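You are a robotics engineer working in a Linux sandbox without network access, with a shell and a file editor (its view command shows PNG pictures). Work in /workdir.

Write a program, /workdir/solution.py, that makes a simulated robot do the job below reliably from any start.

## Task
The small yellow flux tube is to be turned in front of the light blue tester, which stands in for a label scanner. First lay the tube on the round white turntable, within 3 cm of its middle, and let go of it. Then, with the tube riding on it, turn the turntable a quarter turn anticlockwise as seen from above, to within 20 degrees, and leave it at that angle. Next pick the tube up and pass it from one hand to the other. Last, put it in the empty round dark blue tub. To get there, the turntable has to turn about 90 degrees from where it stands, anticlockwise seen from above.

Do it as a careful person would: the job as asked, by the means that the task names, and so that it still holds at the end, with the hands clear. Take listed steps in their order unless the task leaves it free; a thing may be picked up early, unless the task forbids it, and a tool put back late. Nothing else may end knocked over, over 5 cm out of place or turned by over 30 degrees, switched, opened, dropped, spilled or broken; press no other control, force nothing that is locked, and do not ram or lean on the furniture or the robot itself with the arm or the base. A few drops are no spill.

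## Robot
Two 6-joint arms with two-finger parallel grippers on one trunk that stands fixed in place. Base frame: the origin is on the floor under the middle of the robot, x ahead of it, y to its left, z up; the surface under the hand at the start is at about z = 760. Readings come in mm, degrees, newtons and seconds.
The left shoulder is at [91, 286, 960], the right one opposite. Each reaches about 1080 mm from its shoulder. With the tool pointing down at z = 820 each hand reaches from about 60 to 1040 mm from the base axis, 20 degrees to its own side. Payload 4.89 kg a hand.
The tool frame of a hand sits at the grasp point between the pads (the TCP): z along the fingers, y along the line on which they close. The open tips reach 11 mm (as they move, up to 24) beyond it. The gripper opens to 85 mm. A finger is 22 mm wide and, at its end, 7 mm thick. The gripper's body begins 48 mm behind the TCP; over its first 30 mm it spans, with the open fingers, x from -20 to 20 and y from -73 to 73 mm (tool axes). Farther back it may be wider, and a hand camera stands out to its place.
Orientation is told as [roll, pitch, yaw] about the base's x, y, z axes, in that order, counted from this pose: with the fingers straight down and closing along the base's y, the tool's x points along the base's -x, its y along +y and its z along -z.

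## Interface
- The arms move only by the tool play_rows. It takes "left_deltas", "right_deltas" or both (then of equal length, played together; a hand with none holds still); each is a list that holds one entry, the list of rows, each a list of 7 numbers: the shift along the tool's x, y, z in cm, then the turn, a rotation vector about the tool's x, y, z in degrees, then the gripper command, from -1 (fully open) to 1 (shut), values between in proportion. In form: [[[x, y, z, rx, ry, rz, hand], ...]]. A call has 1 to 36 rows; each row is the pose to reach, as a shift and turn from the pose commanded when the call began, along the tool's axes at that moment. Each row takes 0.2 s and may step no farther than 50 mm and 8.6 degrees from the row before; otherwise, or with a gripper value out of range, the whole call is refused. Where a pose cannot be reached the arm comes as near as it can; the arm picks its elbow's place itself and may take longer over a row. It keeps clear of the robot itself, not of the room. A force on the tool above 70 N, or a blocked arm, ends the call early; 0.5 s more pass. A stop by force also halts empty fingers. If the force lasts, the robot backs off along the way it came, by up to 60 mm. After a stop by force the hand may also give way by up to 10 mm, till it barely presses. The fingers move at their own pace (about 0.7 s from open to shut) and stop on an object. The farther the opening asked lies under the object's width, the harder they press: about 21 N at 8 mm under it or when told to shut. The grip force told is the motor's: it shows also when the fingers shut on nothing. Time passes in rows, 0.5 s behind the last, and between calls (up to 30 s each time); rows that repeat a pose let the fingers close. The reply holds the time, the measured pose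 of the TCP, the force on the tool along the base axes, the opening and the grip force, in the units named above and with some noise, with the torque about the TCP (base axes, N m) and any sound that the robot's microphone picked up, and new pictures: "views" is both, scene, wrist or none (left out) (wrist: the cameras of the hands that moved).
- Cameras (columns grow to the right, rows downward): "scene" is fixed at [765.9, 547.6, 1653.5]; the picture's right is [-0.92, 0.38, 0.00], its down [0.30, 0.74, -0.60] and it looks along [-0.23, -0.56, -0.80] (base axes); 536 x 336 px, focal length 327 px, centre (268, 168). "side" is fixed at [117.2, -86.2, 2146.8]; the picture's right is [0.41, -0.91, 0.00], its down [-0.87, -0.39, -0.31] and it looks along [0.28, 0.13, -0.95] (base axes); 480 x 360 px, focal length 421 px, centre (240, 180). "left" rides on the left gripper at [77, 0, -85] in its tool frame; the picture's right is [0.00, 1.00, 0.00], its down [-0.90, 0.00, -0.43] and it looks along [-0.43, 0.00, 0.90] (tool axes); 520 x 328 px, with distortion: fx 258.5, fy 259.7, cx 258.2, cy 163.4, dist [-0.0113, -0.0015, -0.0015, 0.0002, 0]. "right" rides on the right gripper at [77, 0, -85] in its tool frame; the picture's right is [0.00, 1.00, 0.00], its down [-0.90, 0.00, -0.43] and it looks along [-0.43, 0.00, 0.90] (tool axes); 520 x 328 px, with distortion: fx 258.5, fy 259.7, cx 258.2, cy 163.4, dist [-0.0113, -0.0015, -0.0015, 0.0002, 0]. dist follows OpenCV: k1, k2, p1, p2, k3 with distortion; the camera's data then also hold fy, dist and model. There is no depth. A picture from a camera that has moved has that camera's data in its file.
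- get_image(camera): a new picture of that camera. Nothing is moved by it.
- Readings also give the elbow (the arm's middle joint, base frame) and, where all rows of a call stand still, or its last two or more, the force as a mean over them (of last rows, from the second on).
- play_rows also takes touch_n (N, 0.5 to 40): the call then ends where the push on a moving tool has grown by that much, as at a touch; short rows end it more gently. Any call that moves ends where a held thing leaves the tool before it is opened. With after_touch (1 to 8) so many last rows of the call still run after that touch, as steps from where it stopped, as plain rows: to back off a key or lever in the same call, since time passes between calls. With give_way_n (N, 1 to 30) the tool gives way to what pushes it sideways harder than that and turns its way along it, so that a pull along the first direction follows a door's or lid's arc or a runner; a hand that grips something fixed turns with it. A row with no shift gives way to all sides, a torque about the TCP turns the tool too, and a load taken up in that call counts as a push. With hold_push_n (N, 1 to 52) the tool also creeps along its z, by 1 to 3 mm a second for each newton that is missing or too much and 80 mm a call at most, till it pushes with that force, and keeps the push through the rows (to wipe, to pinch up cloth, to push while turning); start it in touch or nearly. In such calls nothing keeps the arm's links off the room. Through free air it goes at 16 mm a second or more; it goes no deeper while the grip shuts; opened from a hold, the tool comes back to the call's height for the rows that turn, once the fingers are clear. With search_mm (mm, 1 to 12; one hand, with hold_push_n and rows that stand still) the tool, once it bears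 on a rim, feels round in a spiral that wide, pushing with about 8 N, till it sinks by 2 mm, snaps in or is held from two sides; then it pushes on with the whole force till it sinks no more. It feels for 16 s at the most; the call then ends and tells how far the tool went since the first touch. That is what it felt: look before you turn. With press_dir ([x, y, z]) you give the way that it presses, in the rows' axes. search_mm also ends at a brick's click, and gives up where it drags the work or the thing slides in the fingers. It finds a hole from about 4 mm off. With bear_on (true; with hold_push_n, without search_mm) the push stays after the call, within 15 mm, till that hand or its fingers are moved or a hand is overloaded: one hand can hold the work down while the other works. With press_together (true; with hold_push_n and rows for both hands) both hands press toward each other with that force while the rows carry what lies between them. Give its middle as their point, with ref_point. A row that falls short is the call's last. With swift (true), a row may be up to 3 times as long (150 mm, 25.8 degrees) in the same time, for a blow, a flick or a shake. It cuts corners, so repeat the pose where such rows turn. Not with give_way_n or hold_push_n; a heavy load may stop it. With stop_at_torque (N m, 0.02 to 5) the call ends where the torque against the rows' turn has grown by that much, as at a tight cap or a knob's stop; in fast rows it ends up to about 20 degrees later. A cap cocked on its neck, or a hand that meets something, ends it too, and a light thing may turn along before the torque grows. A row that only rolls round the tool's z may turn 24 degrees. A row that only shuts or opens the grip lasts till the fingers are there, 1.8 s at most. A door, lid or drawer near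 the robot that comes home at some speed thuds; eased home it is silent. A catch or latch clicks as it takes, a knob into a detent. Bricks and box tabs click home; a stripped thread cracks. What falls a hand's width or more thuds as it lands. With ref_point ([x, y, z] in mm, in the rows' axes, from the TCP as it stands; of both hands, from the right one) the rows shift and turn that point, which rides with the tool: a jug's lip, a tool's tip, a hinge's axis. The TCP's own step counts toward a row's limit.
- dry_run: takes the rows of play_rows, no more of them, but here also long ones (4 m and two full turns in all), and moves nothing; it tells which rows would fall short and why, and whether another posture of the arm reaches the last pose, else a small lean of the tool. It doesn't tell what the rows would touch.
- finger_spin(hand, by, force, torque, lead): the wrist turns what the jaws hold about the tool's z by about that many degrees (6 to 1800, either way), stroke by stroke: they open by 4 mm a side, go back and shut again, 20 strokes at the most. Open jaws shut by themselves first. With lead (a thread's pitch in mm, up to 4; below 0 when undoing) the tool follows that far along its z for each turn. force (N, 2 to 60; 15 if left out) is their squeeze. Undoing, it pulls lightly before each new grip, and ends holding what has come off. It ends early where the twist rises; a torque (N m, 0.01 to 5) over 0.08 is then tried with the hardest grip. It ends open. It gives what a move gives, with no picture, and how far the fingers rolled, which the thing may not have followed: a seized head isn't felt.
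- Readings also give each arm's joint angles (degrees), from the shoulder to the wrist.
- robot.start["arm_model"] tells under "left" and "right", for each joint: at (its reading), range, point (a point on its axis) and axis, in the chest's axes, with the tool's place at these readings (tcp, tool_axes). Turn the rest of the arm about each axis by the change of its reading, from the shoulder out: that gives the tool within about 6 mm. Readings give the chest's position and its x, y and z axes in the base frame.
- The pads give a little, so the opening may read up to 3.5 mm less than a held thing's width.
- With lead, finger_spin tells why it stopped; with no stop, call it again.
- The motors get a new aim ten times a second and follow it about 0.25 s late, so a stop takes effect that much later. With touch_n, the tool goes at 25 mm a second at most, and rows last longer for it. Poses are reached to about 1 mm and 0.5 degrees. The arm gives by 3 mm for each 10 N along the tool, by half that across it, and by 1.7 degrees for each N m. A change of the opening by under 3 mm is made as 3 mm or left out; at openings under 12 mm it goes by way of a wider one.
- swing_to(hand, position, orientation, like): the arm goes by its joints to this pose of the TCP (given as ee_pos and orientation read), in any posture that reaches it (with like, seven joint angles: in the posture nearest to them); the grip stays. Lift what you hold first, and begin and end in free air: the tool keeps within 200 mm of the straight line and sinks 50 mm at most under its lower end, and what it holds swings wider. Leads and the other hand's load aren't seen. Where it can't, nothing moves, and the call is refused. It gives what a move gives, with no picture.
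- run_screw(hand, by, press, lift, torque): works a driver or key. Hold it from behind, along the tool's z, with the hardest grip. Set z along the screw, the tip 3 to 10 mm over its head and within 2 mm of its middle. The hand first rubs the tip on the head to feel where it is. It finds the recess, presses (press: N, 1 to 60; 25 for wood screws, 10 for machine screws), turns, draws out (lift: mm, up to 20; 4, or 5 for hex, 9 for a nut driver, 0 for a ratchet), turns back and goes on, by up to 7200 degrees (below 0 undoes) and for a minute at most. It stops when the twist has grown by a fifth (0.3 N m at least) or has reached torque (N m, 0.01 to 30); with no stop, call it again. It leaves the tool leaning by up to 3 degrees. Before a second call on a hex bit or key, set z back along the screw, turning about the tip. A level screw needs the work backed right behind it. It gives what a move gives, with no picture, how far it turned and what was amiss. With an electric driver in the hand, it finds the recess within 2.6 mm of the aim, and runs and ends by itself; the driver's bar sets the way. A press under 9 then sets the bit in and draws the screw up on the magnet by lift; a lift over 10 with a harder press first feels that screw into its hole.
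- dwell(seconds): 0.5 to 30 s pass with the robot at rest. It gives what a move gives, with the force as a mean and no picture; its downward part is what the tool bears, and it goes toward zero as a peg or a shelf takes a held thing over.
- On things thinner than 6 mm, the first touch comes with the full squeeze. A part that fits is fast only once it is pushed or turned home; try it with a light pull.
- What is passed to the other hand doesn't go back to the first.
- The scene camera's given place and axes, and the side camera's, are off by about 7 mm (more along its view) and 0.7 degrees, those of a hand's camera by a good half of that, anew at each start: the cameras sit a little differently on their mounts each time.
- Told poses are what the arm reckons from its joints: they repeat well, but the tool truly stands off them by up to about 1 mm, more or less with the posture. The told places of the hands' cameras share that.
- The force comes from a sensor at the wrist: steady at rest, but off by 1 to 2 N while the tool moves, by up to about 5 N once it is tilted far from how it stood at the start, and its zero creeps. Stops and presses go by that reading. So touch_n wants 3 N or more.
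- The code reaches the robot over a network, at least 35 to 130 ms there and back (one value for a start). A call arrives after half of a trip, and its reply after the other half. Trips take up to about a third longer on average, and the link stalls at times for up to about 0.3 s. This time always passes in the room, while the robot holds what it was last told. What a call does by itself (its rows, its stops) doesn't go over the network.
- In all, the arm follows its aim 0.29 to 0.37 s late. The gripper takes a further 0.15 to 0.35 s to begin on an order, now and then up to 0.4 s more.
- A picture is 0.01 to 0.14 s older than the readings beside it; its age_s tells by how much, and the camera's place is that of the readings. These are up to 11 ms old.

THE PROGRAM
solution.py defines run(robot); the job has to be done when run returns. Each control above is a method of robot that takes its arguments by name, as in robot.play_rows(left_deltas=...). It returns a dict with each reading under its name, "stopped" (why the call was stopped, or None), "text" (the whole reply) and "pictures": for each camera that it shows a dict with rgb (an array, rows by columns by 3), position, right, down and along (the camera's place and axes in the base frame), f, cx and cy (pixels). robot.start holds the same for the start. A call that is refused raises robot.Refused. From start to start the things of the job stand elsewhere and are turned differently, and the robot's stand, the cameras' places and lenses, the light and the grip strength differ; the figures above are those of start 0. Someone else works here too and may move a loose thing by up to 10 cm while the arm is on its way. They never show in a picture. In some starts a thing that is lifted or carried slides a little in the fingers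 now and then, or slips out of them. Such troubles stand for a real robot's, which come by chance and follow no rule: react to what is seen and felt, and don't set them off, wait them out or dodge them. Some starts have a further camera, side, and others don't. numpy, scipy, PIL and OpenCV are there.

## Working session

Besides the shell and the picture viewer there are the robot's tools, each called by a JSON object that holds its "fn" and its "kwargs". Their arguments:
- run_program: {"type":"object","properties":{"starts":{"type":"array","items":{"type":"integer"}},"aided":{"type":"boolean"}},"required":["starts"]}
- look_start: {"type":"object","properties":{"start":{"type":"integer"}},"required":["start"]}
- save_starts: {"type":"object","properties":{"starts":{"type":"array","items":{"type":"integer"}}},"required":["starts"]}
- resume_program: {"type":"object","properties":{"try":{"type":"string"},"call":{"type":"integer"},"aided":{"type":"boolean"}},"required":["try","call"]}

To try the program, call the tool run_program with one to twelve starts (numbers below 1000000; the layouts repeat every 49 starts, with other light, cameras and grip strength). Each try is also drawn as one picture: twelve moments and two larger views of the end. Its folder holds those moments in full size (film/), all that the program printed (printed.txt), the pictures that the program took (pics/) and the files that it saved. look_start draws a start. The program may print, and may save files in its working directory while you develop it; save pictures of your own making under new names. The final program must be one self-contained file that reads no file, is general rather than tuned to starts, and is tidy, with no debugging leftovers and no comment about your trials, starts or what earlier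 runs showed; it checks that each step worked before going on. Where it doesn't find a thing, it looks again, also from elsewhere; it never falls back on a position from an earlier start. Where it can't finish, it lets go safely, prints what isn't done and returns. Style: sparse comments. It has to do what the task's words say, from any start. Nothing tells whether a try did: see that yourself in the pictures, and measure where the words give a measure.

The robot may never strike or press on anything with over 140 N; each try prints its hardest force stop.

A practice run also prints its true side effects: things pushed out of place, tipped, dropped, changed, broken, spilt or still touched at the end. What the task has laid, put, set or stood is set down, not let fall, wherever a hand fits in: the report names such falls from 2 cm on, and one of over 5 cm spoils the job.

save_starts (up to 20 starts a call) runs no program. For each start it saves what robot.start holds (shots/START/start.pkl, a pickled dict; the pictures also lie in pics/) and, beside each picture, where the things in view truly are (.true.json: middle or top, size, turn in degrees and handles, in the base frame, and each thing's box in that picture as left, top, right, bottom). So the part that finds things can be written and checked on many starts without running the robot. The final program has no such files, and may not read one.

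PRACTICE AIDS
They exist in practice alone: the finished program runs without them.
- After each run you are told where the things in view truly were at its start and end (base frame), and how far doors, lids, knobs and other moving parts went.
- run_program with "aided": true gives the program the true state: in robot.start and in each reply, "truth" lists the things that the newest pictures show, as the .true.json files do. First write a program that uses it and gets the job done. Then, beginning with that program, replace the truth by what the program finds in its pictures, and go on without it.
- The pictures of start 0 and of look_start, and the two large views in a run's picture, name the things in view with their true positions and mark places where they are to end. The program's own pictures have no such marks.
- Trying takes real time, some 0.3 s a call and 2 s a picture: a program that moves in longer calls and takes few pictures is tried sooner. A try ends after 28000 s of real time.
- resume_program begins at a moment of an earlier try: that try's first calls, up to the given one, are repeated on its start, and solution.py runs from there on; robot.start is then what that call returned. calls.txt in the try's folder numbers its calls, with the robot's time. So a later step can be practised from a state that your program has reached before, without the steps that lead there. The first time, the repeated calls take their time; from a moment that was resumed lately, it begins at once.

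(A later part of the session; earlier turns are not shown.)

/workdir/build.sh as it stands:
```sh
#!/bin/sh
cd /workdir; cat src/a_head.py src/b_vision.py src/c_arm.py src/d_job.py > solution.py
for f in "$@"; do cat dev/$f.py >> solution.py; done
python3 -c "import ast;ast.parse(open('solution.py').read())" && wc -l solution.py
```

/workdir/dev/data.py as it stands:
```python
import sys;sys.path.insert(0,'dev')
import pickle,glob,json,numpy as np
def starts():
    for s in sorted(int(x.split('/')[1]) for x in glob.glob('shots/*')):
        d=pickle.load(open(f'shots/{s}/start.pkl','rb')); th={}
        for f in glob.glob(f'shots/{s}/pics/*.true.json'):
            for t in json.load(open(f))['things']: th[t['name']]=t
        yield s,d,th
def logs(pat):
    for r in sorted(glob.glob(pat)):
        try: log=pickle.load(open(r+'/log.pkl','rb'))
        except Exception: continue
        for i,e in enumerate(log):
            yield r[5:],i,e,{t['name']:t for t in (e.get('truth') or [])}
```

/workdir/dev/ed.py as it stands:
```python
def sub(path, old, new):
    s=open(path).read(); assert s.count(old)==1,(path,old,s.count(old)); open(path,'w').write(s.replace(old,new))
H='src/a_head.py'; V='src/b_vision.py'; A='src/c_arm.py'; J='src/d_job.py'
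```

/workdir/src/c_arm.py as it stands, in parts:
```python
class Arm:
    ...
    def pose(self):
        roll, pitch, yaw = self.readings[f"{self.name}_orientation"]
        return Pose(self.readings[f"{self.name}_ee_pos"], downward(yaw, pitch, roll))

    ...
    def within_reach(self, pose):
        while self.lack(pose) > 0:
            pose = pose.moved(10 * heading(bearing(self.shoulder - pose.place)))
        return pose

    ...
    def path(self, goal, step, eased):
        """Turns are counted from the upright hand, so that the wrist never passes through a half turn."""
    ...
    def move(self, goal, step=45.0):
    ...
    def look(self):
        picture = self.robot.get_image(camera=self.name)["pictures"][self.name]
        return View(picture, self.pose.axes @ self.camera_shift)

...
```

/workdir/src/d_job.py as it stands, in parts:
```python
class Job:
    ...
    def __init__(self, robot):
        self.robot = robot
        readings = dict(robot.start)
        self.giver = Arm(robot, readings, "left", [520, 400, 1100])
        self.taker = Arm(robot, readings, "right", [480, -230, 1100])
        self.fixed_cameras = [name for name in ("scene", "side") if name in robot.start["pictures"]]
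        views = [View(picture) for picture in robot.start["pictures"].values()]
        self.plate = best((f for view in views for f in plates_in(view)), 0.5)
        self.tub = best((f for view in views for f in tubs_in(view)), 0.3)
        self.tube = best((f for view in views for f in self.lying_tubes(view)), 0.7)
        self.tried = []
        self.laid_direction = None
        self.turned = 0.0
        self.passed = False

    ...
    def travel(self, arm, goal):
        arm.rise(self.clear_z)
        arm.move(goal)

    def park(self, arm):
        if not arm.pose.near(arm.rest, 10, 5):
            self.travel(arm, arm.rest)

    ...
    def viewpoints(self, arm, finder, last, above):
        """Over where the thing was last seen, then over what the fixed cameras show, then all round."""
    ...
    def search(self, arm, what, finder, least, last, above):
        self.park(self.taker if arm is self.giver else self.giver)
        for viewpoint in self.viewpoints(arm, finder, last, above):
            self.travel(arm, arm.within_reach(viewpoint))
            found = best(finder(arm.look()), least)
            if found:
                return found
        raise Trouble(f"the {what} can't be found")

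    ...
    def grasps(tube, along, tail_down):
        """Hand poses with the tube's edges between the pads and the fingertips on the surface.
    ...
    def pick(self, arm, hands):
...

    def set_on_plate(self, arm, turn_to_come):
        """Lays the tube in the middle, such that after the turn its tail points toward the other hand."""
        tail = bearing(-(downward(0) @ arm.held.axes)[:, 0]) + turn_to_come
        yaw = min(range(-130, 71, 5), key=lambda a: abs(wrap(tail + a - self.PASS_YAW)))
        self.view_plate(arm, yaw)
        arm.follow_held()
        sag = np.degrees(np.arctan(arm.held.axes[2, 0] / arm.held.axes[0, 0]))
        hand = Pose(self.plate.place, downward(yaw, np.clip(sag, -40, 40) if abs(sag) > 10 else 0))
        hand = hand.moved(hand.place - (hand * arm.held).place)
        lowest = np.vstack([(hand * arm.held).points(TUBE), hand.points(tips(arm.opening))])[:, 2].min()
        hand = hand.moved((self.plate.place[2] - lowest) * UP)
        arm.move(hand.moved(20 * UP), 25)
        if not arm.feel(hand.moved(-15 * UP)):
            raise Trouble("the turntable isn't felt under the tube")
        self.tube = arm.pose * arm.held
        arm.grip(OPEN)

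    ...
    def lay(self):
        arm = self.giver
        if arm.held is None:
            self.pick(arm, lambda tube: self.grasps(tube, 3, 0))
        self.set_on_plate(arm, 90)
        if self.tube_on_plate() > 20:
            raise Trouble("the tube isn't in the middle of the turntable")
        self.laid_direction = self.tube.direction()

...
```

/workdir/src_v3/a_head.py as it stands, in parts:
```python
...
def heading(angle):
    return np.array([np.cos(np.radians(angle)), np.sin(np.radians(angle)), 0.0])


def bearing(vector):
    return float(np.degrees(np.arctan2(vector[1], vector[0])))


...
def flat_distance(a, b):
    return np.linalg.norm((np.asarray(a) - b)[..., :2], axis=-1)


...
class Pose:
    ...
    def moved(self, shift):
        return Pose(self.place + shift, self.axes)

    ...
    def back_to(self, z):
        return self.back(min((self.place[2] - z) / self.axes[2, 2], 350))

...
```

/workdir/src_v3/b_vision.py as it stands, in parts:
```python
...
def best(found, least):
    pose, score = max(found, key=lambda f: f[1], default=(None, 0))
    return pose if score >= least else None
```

{"fn": "run_program", "kwargs": {"starts": [17,18,19,20,21,22], "aided": true}}

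```text
start 17: the program ran to its end; ended at 171 s after 84 calls; force stops 0; side effects: none; picture: runs/024_start17/film.png
truly, at the start (base frame, mm): yellow flux tube middle [812.0, 299.0, 767.0], turned -45.0 degrees; turntable plate top [757.0, 92.0, 912.0], turned -135.0 degrees; turntable middle [757.0, 92.0, 906.0], turned to 0.0 degrees (shut 0.0, open 360.0); dark blue tub middle [400.0, -113.0, 803.0], turned -145.0 degrees; red test probe middle [467.0, -254.0, 769.0], turned 135.0 degrees; unwound stator core middle [757.0, 92.0, 825.0], turned -135.0 degrees; earth lead middle [764.0, -217.0, 766.0]
truly, at the end (base frame, mm): yellow flux tube middle [402.0, -107.0, 769.0], turned -179.0 degrees; turntable plate top [757.0, 92.0, 912.0], turned -46.0 degrees; turntable middle [757.0, 92.0, 906.0], turned to 89.4 degrees (shut 0.0, open 360.0); dark blue tub middle [401.0, -113.0, 803.0], turned -145.0 degrees; red test probe middle [467.0, -254.0, 769.0], turned 135.0 degrees; probe lead middle [648.0, -374.0, 764.0]; turntable base middle [757.0, 92.0, 895.0], turned -135.0 degrees; earth lead middle [764.0, -217.0, 766.0]; test voltage dial middle [757.0, -438.0, 820.0], turned to 0.0 degrees (shut 0.0, open 100.0)
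truly, parts that move: turntable turns from 0 (shut) to 360 (open) degrees: 0 at the start, -0.1 to 89.4 on the way, 89.4 at the end; test voltage dial turns from 0 (shut) to 100 (open) degrees: 0 at the start, 0 to 0 on the way, 0 at the end; coil tester power key slides from 0 (shut) to 2 (open) mm: -0 at the start, -0 to -0 on the way, -0 at the end; coil tester test key slides from 0 (shut) to 2 (open) mm: -0 at the start, -0 to -0 on the way, -0 at the end
INJECTED drop at [ 769.  126. 1006.]
Trying again: the tube slipped out of the left hand.
Done: the turntable was turned by 89 degrees and the tube is in the tub.

start 18: the program ran to its end; ended at 192 s after 89 calls; force stops 0; side effects: none; picture: runs/024_start18/film.png
truly, at the start (base frame, mm): yellow flux tube middle [950.0, 278.0, 767.0], turned -45.0 degrees; turntable plate top [827.0, 92.0, 912.0], turned -135.0 degrees; turntable middle [827.0, 92.0, 906.0], turned to 0.0 degrees (shut 0.0, open 360.0); dark blue tub middle [431.0, -78.0, 803.0], turned 160.0 degrees; red test probe middle [538.0, -254.0, 769.0], turned 135.0 degrees; unwound stator core middle [827.0, 92.0, 825.0], turned -135.0 degrees
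truly, at the end (base frame, mm): yellow flux tube middle [427.0, -81.0, 769.0], turned 168.0 degrees; turntable plate top [827.0, 92.0, 912.0], turned -49.0 degrees; turntable middle [827.0, 92.0, 906.0], turned to 85.7 degrees (shut 0.0, open 360.0); dark blue tub middle [432.0, -78.0, 803.0], turned 160.0 degrees; red test probe middle [538.0, -254.0, 769.0], turned 135.0 degrees; probe lead middle [719.0, -374.0, 764.0]
truly, parts that move: turntable turns from 0 (shut) to 360 (open) degrees: 0 at the start, 0 to 85.7 on the way, 85.7 at the end; coil tester power key slides from 0 (shut) to 2 (open) mm: -0 at the start, -0 to -0 on the way, -0 at the end; coil tester test key slides from 0 (shut) to 2 (open) mm: -0 at the start, -0 to -0 on the way, -0 at the end
INJECTED drop at [ 894.  288. 1005.]
Trying again: the tube slipped out of the left hand.
Done: the turntable was turned by 88 degrees and the tube is in the tub.

start 19: the program ran to its end; ended at 183 s after 85 calls; force stops 0; side effects: none; picture: runs/024_start19/film.png
truly, at the start (base frame, mm): yellow flux tube middle [839.0, 300.0, 767.0], turned -45.0 degrees; turntable plate top [721.0, 127.0, 912.0], turned -135.0 degrees; turntable middle [721.0, 127.0, 906.0], turned to 0.0 degrees (shut 0.0, open 360.0); dark blue tub middle [380.0, -57.0, 803.0], turned 25.0 degrees; red test probe middle [432.0, -219.0, 769.0], turned 135.0 degrees; earth lead middle [729.0, -182.0, 766.0]; unwound stator core middle [721.0, 127.0, 825.0], turned -135.0 degrees; probe lead middle [612.0, -339.0, 764.0]; coil tester test key middle [836.0, -83.0, 796.0], slid to -0.0 (shut 0.0, open 2.0); coil tester power key middle [869.0, -49.0, 796.0], slid to -0.0 (shut 0.0, open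 2.0); test voltage dial middle [721.0, -403.0, 820.0], turned to 0.0 degrees (shut 0.0, open 100.0)
truly, at the end (base frame, mm): yellow flux tube middle [378.0, -47.0, 769.0], turned -172.0 degrees; turntable plate top [721.0, 127.0, 912.0], turned -48.0 degrees; turntable middle [721.0, 127.0, 906.0], turned to 86.8 degrees (shut 0.0, open 360.0); dark blue tub middle [380.0, -57.0, 803.0], turned 25.0 degrees; red test probe middle [432.0, -219.0, 769.0], turned 135.0 degrees; probe lead middle [612.0, -339.0, 764.0]; turntable base middle [721.0, 127.0, 895.0], turned -135.0 degrees; test voltage dial middle [721.0, -403.0, 820.0], turned to 0.0 degrees (shut 0.0, open 100.0); earth lead middle [729.0, -182.0, 766.0]; unwound stator core middle [721.0, 127.0, 825.0], turned -135.0 degrees; high voltage key middle [767.0, -371.0, 797.0], slid to -0.0 (shut 0.0, open 2.0)
truly, parts that move: turntable turns from 0 (shut) to 360 (open) degrees: 0 at the start, -0.1 to 86.8 on the way, 86.8 at the end; coil tester test key slides from 0 (shut) to 2 (open) mm: -0 at the start, -0 to -0 on the way, -0 at the end; coil tester power key slides from 0 (shut) to 2 (open) mm: -0 at the start, -0 to -0 on the way, -0 at the end; test voltage dial turns from 0 (shut) to 100 (open) degrees: 0 at the start, 0 to 0 on the way, 0 at the end; high voltage key slides from 0 (shut) to 2 (open) mm: -0 at the start, -0 to -0 on the way, -0 at the end
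INJECTED drop at [ 834.  289. 1004.]
Trying again: the tube slipped out of the left hand.
Done: the turntable was turned by 86 degrees and the tube is in the tub.

start 20: the program ran to its end; ended at 94 s after 53 calls; force stops 0; side effects: flux tube on the floor; picture: runs/024_start20/film.png
truly, at the start (base frame, mm): yellow flux tube middle [732.0, 409.0, 767.0], turned -45.0 degrees; turntable plate top [721.0, 127.0, 912.0], turned -135.0 degrees; turntable middle [721.0, 127.0, 906.0], turned to 0.0 degrees (shut 0.0, open 360.0); dark blue tub middle [383.0, -49.0, 803.0], turned -48.0 degrees; unwound stator core middle [721.0, 127.0, 825.0], turned -135.0 degrees; red test probe middle [432.0, -219.0, 769.0], turned 135.0 degrees
truly, at the end (base frame, mm): turntable plate top [721.0, 127.0, 912.0], turned -135.0 degrees; turntable middle [721.0, 127.0, 906.0], turned to 0.0 degrees (shut 0.0, open 360.0); dark blue tub middle [383.0, -49.0, 803.0], turned -48.0 degrees; red test probe middle [432.0, -219.0, 769.0], turned 135.0 degrees; probe lead middle [612.0, -339.0, 764.0]; test voltage dial middle [721.0, -403.0, 820.0], turned to 0.0 degrees (shut 0.0, open 100.0); earth lead middle [729.0, -182.0, 766.0]
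truly, parts that move: turntable turns from 0 (shut) to 360 (open) degrees: 0 at the start, 0 to 0 on the way, 0 at the end; test voltage dial turns from 0 (shut) to 100 (open) degrees: 0 at the start, 0 to 0 on the way, 0 at the end; high voltage key slides from 0 (shut) to 2 (open) mm: -0 at the start, -0 to -0 on the way, -0 at the end; coil tester power key slides from 0 (shut) to 2 (open) mm: -0 at the start, -0 to -0 on the way, -0 at the end; coil tester test key slides from 0 (shut) to 2 (open) mm: -0 at the start, -0 to -0 on the way, -0 at the end
INJECTED drop at [731. 380. 996.]
Trying again: the tube slipped out of the left hand.
Trying again: the left arm can't reach [ 400. -180. 1095.].
Trying again: the left arm was stopped: stopped in row 6 (right hand): the arm was blocked (forearm on the other arm); the commanded pose is now the measured one.
Trying again: the right arm can't reach [ 484. -233. 1173.].
Trying again: the right arm can't reach [ 483. -232. 1182.].
Trying again: the right arm can't reach [ 483. -232. 1182.].
Trying again: the right arm can't reach [ 483. -232. 1182.].
Not done: lay the tube on it; turn it a quarter; pass the tube to the other hand; put the tube in the tub (the right arm can't reach [ 483. -232. 1182.]).
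The hands aren't back at rest: the right arm can't reach [ 480. -230. 1100.].

start 21: the program ran to its end; ended at 188 s after 89 calls; force stops 0; side effects: none; picture: runs/024_start21/film.png
truly, at the start (base frame, mm): yellow flux tube middle [851.0, 319.0, 767.0], turned -45.0 degrees; turntable plate top [757.0, 92.0, 912.0], turned -135.0 degrees; turntable middle [757.0, 92.0, 906.0], turned to 0.0 degrees (shut 0.0, open 360.0); dark blue tub middle [368.0, -80.0, 803.0], turned -11.0 degrees; red test probe middle [467.0, -254.0, 769.0], turned 135.0 degrees
truly, at the end (base frame, mm): yellow flux tube middle [366.0, -72.0, 769.0], turned 166.0 degrees; turntable plate top [757.0, 92.0, 912.0], turned -47.0 degrees; turntable middle [757.0, 92.0, 906.0], turned to 87.8 degrees (shut 0.0, open 360.0); dark blue tub middle [369.0, -80.0, 803.0], turned -11.0 degrees; red test probe middle [467.0, -254.0, 769.0], turned 135.0 degrees; probe lead middle [648.0, -374.0, 764.0]; turntable base middle [757.0, 92.0, 895.0], turned -135.0 degrees; earth lead middle [764.0, -217.0, 766.0]; test voltage dial middle [757.0, -439.0, 820.0], turned to 0.0 degrees (shut 0.0, open 100.0)
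truly, parts that move: turntable turns from 0 (shut) to 360 (open) degrees: 0 at the start, -0.1 to 87.8 on the way, 87.8 at the end; test voltage dial turns from 0 (shut) to 100 (open) degrees: 0 at the start, 0 to 0 on the way, 0 at the end; coil tester power key slides from 0 (shut) to 2 (open) mm: -0 at the start, -0 to -0 on the way, -0 at the end; coil tester test key slides from 0 (shut) to 2 (open) mm: -0 at the start, -0 to -0 on the way, -0 at the end
INJECTED drop at [815. 224. 996.]
Trying again: the tube slipped out of the left hand.
Done: the turntable was turned by 88 degrees and the tube is in the tub.

start 22: the program ran to its end; ended at 194 s after 89 calls; force stops 0; side effects: none; picture: runs/024_start22/film.png
truly, at the start (base frame, mm): yellow flux tube middle [940.0, 304.0, 767.0], turned -45.0 degrees; turntable plate top [792.0, 127.0, 912.0], turned -135.0 degrees; turntable middle [792.0, 127.0, 906.0], turned to 0.0 degrees (shut 0.0, open 360.0); dark blue tub middle [394.0, -78.0, 803.0], turned -62.0 degrees; red test probe middle [503.0, -219.0, 769.0], turned 135.0 degrees; probe lead middle [683.0, -339.0, 764.0]; earth lead middle [800.0, -182.0, 766.0]
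truly, at the end (base frame, mm): yellow flux tube middle [399.0, -76.0, 773.0], turned 162.0 degrees; turntable plate top [792.0, 127.0, 912.0], turned -47.0 degrees; turntable middle [792.0, 127.0, 906.0], turned to 88.3 degrees (shut 0.0, open 360.0); dark blue tub middle [394.0, -78.0, 803.0], turned -62.0 degrees; red test probe middle [503.0, -219.0, 769.0], turned 135.0 degrees; probe lead middle [683.0, -339.0, 764.0]; turntable base middle [792.0, 127.0, 895.0], turned -135.0 degrees
truly, parts that move: turntable turns from 0 (shut) to 360 (open) degrees: 0 at the start, -0.1 to 88.3 on the way, 88.3 at the end; coil tester power key slides from 0 (shut) to 2 (open) mm: -0 at the start, -0 to -0 on the way, -0 at the end; coil tester test key slides from 0 (shut) to 2 (open) mm: -0 at the start, -0 to -0 on the way, -0 at the end
INJECTED drop at [847. 238. 995.]
Trying again: the tube slipped out of the left hand.
Done: the turntable was turned by 89 degrees and the tube is in the tub.
```

```bash
cd /workdir && python3 -c "
import cv2,numpy as np
a=cv2.imread('shots/20/pics/000_scene.png') if 0 else None
import glob;print(glob.glob('shots/20/pics/*'))
ims=[cv2.imread(f) for f in ['shots/20/pics/000_scene.png','shots/20/pics/000_left.png','shots/0/pics/000_side.png','shots/20/pics/000_right.png']]
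H=360;W=536
out=np.zeros((2*H,2*W,3),np.uint8)
for k,i in enumerate(ims): out[k//2*H:k//2*H+i.shape[0],k%2*W:k%2*W+i.shape[1]]=i
cv2.imwrite('dev/v.png',cv2.resize(out,None,fx=1.4,fy=1.4))
"; awk '/slipped/{f=1} f' runs/024_start20/out.txt | cut -c1-220 | grep -v best | head -40
```

```text
['shots/20/pics/000_scene.png', 'shots/20/pics/000_left.json', 'shots/20/pics/000_left.png', 'shots/20/pics/000_side.true.json', 'shots/20/pics/000_scene.json', 'shots/20/pics/000_scene.true.json', 'shots/20/pics/000_right.true.json', 'shots/20/pics/000_right.png', 'shots/20/pics/000_left.true.json', 'shots/20/pics/000_side.json', 'shots/20/pics/000_right.json', 'shots/20/pics/000_side.png']
move left P[724.2,131.3,1000.3][180,0,165] !! Trouble('the tube slipped out of the left hand')
move left P[731.3,379.6,1056.0][180,0,138] 20 -> None t=49.6 at[731.5, 379.8, 1055.5] op=0.0 g=26.2 F=[0.5, -0.5, -1.0] 
move left P[730.7,380.5,995.3][180,0,139] -> None t=51.1 at[730.5, 380.6, 995.7] op=40.0 g=0.0 F=[0.2, -0.1, 0.1] 
  [pic 6 call 23] left tube=[828.0, 137.0, 5.0],-83.0,169 able=[721.0, 127.0, 906.0],0.0,  tub=[383.0, -49.0, 803.0],-48.0,0
move left P[520.0,400.0,1100.0][180,0,180] -> None t=53.7 at[520.1, 400.0, 1099.1] op=40.0 g=0.1 F=[0.5, 0.0, -0.9] 
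  [pic 7 call 25] scene tube=[828.0, 137.0, 5.0],-83.0,169 able=[721.0, 127.0, 906.0],0.0,  tub=[383.0, -49.0, 803.0],-48.0,0
  [pic 8 call 26] side tube=[828.0, 137.0, 5.0],-83.0,169 able=[721.0, 127.0, 906.0],0.0,  tub=[383.0, -49.0, 803.0],-48.0,0
move left P[724.2,241.3,1060.3][-180,0,90] -> None t=58.2 at[725.3, 241.6, 1060.7] op=40.0 g=0.0 F=[0.1, 0.3, -0.9] 
  [pic 9 call 28] left tube=[828.0, 137.0, 5.0],-83.0,169 able=[721.0, 127.0, 906.0],0.0,  tub=[383.0, -49.0, 803.0],-48.0,0
move left P[614.2,131.3,1060.3][180,0,180] -> None t=62.5 at[614.4, 131.3, 1060.3] op=40.0 g=0.0 F=[0.1, 0.7, -0.6] 
  [pic 10 call 30] left tube=[828.0, 137.0, 5.0],-83.0,169 able=[721.0, 127.0, 906.0],0.0,  tub=[383.0, -49.0, 803.0],-48.0,0
move left P[724.2,21.3,1060.3][180,0,-90] -> None t=66.9 at[724.3, 21.5, 1059.6] op=40.0 g=0.0 F=[0.4, 0.4, -0.8] 
  [pic 11 call 32] left tube=[828.0, 137.0, 5.0],-83.0,169 able=[721.0, 127.0, 906.0],0.0,  tub=[383.0, -49.0, 803.0],-48.0,0
move left P[800.0,350.0,1095.3][180,0,180] -> None t=71.3 at[799.4, 350.7, 1095.0] op=40.0 g=0.0 F=[-0.6, 0.3, 0.3] 
  [pic 12 call 34] left tube=[828.0, 137.0, 5.0],-83.0,169 able=[721.0, 127.0, 906.0],0.0,  tub=[383.0, -49.0, 803.0],-48.0,0
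move left P[550.0,300.0,1095.3][180,0,180] -> None t=74.8 at[549.5, 299.7, 1093.7] op=40.0 g=0.1 F=[0.1, -0.1, -0.5] 
  [pic 13 call 36] left tube=[828.0, 137.0, 5.0],-83.0,169 able=[721.0, 127.0, 906.0],0.0,  tub=[383.0, -49.0, 803.0],-48.0,0
move left P[400.0,50.0,1095.3][180,0,180] -> None t=77.9 at[400.6, 50.1, 1094.7] op=40.0 g=0.1 F=[0.5, 1.0, -0.6] 
  [pic 14 call 38] left tube=[828.0, 137.0, 5.0],-83.0,169 able=[721.0, 127.0, 906.0],0.0,  tub=[383.0, -49.0, 803.0],-48.0,0
move left P[400.0,-180.0,1095.3][180,0,180] !! Trouble("the left arm can't reach [ 400. -180. 1095.]")
  [call 41] STOP stopped in row 6 (right hand): the arm was blocked (forearm on the other arm); the commanded pose is now the measured one
move left P[400.6,-159.2,1154.8][180,0,-180] 20 !! Trouble('the left arm was stopped: stopped in row 6 (right hand): the arm was blocked (forearm on the other arm); the commanded pose is now the measured one')
move right P[483.9,-233.2,1173.4][179,-3,180] 20 !! Trouble("the right arm can't reach [ 484. -233. 1173.]")
move right P[482.9,-232.2,1182.1][180,-2,179] 20 !! Trouble("the right arm can't reach [ 483. -232. 1182.]")
move right P[482.9,-232.2,1182.1][180,-2,179] 20 !! Trouble("the right arm can't reach [ 483. -232. 1182.]")
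move right P[482.9,-232.2,1182.1][180,-2,179] 20 !! Trouble("the right arm can't reach [ 483. -232. 1182.]")
move right P[482.9,-232.2,1182.1][180,-2,179] 20 !! Trouble("the right arm can't reach [ 483. -232. 1182.]")
move right P[480.0,-230.0,1100.0][180,0,180] !! Trouble("the right arm can't reach [ 480. -230. 1100.]")
```

View /workdir/dev/v.png

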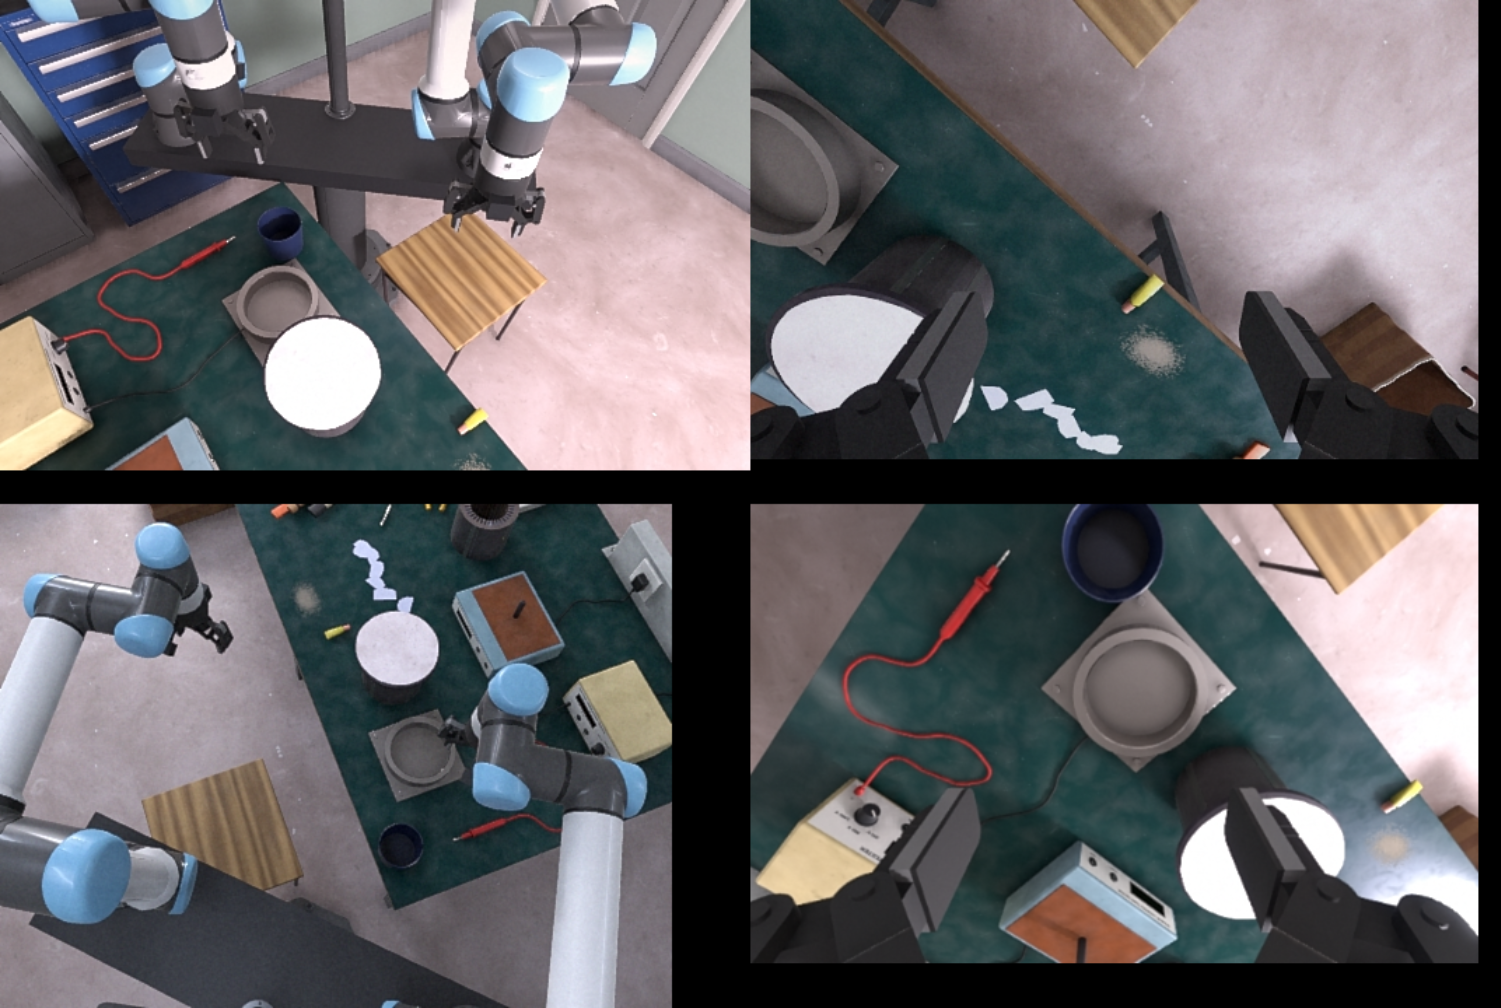

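```bash
cd /workdir && python3 - <<'EOF'
import sys;sys.path.insert(0,'dev')
from ed import *
sub(J,'[480, -230, 1100]','[470, -330, 1100]')
sub(J,'''        self.park(self.taker if arm is self.giver else self.giver)
        for viewpoint in self.viewpoints(arm, finder, last, above):
            self.travel(arm, arm.within_reach(viewpoint))
            found = best(finder(arm.look()), least)
            if found:
                return found
''','''        idle = self.taker if arm is self.giver else self.giver
        self.park(idle)
        for viewpoint in map(arm.within_reach, self.viewpoints(arm, finder, last, above)):
            if flat_distance(viewpoint.place, idle.rest.place) > 250:
                self.travel(arm, viewpoint)
                found = best(finder(arm.look()), least)
                if found:
                    return found
''')
sub(J,'''            self.pick(arm, lambda tube: self.grasps(tube, 3, 0))
''','''            self.pick(arm, lambda tube: self.grasps(tube, 3, 0))
            self.lift_inward(arm)
''')
sub(J,'''    def set_on_plate(self, arm, turn_to_come):
''','''    def lift_inward(self, arm):
        """A tube that lies far out is lifted toward the turntable, away from the bench's edge."""
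        inward = self.plate.place - arm.pose.place
        shift = max(flat_distance(inward, 0) - 180, 0) * heading(bearing(inward))
        arm.move(arm.within_reach(arm.pose.back_to(self.clear_z).moved(shift)))

    def set_on_plate(self, arm, turn_to_come):
''')
EOF
./build.sh trace; python3 - <<'EOF'
import sys;sys.path.insert(0,'/workdir/dev')
import os;os.chdir('/workdir')
from data import starts
import numpy as np
r=[]
for s,d,th in starts():
    t=np.array(th['yellow flux tube']['centre'][:2])-th['turntable']['centre'][:2]
    r.append((round(t@[-.7071,.7071]),round(t@[.7071,.7071]),s))
print(sorted(r,reverse=True))
EOF
```

```text
873 solution.py
[(192, 207, 20), (190, 156, 6), (187, 156, 33), (185, 173, 43), (182, 209, 32), (178, 178, 38), (174, 160, 25), (170, 190, 14), (163, 238, 4), (161, 240, 7), (159, 170, 3), (158, 151, 10), (151, 181, 39), (150, 191, 36), (149, 153, 16), (146, 178, 13), (140, 232, 2), (139, 240, 5), (136, 190, 24), (127, 180, 23), (122, 164, 35), (121, 216, 9), (112, 235, 30), (108, 185, 26), (107, 185, 17), (107, 175, 29), (102, 173, 37), (99, 180, 8), (96, 233, 27), (96, 192, 44), (95, 205, 47), (94, 227, 21), (91, 170, 28), (86, 173, 0), (86, 167, 31), (85, 153, 11), (84, 158, 41), (70, 168, 1), (54, 190, 42), (51, 225, 12), (45, 218, 18), (39, 206, 19), (37, 233, 48), (33, 199, 34), (32, 221, 46), (28, 233, 45), (28, 201, 40), (21, 230, 22), (20, 209, 15)]
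```

```bash
cd /workdir && cat > dev/blind.py <<'EOF'


def _blind(s):
    for arm in (s.giver, s.taker, s.giver):
        try: s.search(arm, "nothing", lambda v: iter(()), 0.5, None, None)
        except Trouble as t: print(arm.name, t)
Job.lay = _blind
Job.turn = Job.hand_over = Job.put_in_tub = lambda s: None
EOF
./build.sh trace blind
```

```text
881 solution.py
```

{"fn": "run_program", "kwargs": {"starts": [10,2], "aided": true}}

```text
start 10: the program ran to its end; ended at 124 s after 65 calls; force stops 0; side effects: none; picture: runs/025_start10/film.png
truly, at the start (base frame, mm): yellow flux tube middle [752.0, 381.0, 767.0], turned -45.0 degrees; turntable plate top [757.0, 163.0, 912.0], turned -135.0 degrees; turntable middle [757.0, 163.0, 906.0], turned to 0.0 degrees (shut 0.0, open 360.0); dark blue tub middle [351.0, -14.0, 803.0], turned -71.0 degrees; red test probe middle [467.0, -184.0, 769.0], turned 135.0 degrees; earth lead middle [764.0, -146.0, 766.0]; unwound stator core middle [757.0, 163.0, 825.0], turned -135.0 degrees; probe lead middle [648.0, -303.0, 764.0]; coil tester test key middle [871.0, -48.0, 796.0], slid to -0.0 (shut 0.0, open 2.0); coil tester power key middle [905.0, -14.0, 796.0], slid to -0.0 (shut 0.0, open 2.0); test voltage dial middle [757.0, -368.0, 820.0], turned to 0.0 degrees (shut 0.0, open 100.0)
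truly, at the end (base frame, mm): yellow flux tube middle [752.0, 381.0, 767.0], turned -45.0 degrees; turntable plate top [757.0, 163.0, 912.0], turned -135.0 degrees; turntable middle [757.0, 163.0, 906.0], turned to 0.0 degrees (shut 0.0, open 360.0); dark blue tub middle [351.0, -14.0, 803.0], turned -71.0 degrees; red test probe middle [467.0, -184.0, 769.0], turned 135.0 degrees; probe lead middle [648.0, -303.0, 764.0]; turntable base middle [757.0, 163.0, 895.0], turned -135.0 degrees; test voltage dial middle [757.0, -368.0, 820.0], turned to 0.0 degrees (shut 0.0, open 100.0); unwound stator core middle [757.0, 163.0, 825.0], turned -135.0 degrees; high voltage key middle [802.0, -335.0, 797.0], slid to -0.0 (shut 0.0, open 2.0)
truly, parts that move: turntable turns from 0 (shut) to 360 (open) degrees: 0 at the start, 0 to 0 on the way, 0 at the end; coil tester test key slides from 0 (shut) to 2 (open) mm: -0 at the start, -0 to -0 on the way, -0 at the end; coil tester power key slides from 0 (shut) to 2 (open) mm: -0 at the start, -0 to -0 on the way, -0 at the end; test voltage dial turns from 0 (shut) to 100 (open) degrees: 0 at the start, 0 to 0 on the way, 0 at the end; high voltage key slides from 0 (shut) to 2 (open) mm: -0 at the start, -0 to -0 on the way, -0 at the end; insulation tester power key slides from 0 (shut) to 2 (open) mm: -0 at the start, -0 to -0 on the way, -0 at the end
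left the nothing can't be found
right the nothing can't be found
left the nothing can't be found
Done: the turntable was turned by 0 degrees and the tube is in the tub.

start 2: the program ran to its end; ended at 126 s after 65 calls; force stops 0; side effects: none; picture: runs/025_start2/film.png
truly, at the start (base frame, mm): yellow flux tube middle [857.0, 320.0, 767.0], turned -45.0 degrees; turntable plate top [792.0, 57.0, 912.0], turned -135.0 degrees; turntable middle [792.0, 57.0, 906.0], turned to 0.0 degrees (shut 0.0, open 360.0); dark blue tub middle [401.0, -159.0, 803.0], turned -148.0 degrees; red test probe middle [503.0, -290.0, 769.0], turned 135.0 degrees; unwound stator core middle [792.0, 57.0, 825.0], turned -135.0 degrees; earth lead middle [800.0, -252.0, 766.0]
truly, at the end (base frame, mm): yellow flux tube middle [857.0, 320.0, 767.0], turned -45.0 degrees; turntable plate top [792.0, 57.0, 912.0], turned -135.0 degrees; turntable middle [792.0, 57.0, 906.0], turned to 0.0 degrees (shut 0.0, open 360.0); dark blue tub middle [401.0, -159.0, 803.0], turned -148.0 degrees; red test probe middle [503.0, -290.0, 769.0], turned 135.0 degrees; probe lead middle [683.0, -409.0, 764.0]; test voltage dial middle [792.0, -474.0, 820.0], turned to 0.0 degrees (shut 0.0, open 100.0)
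truly, parts that move: turntable turns from 0 (shut) to 360 (open) degrees: 0 at the start, 0 to 0 on the way, 0 at the end; coil tester power key slides from 0 (shut) to 2 (open) mm: -0 at the start, -0 to -0 on the way, -0 at the end; coil tester test key slides from 0 (shut) to 2 (open) mm: -0 at the start, -0 to -0 on the way, -0 at the end; insulation tester power key slides from 0 (shut) to 2 (open) mm: -0 at the start, -0 to -0 on the way, -0 at the end; test voltage dial turns from 0 (shut) to 100 (open) degrees: 0 at the start, 0 to 0 on the way, 0 at the end; high voltage key slides from 0 (shut) to 2 (open) mm: -0 at the start, -0 to -0 on the way, -0 at the end
left the nothing can't be found
right the nothing can't be found
left the nothing can't be found
Done: the turntable was turned by 0 degrees and the tube is in the tub.
```

```bash
cd /workdir && ./build.sh trace
```

```text
873 solution.py
```

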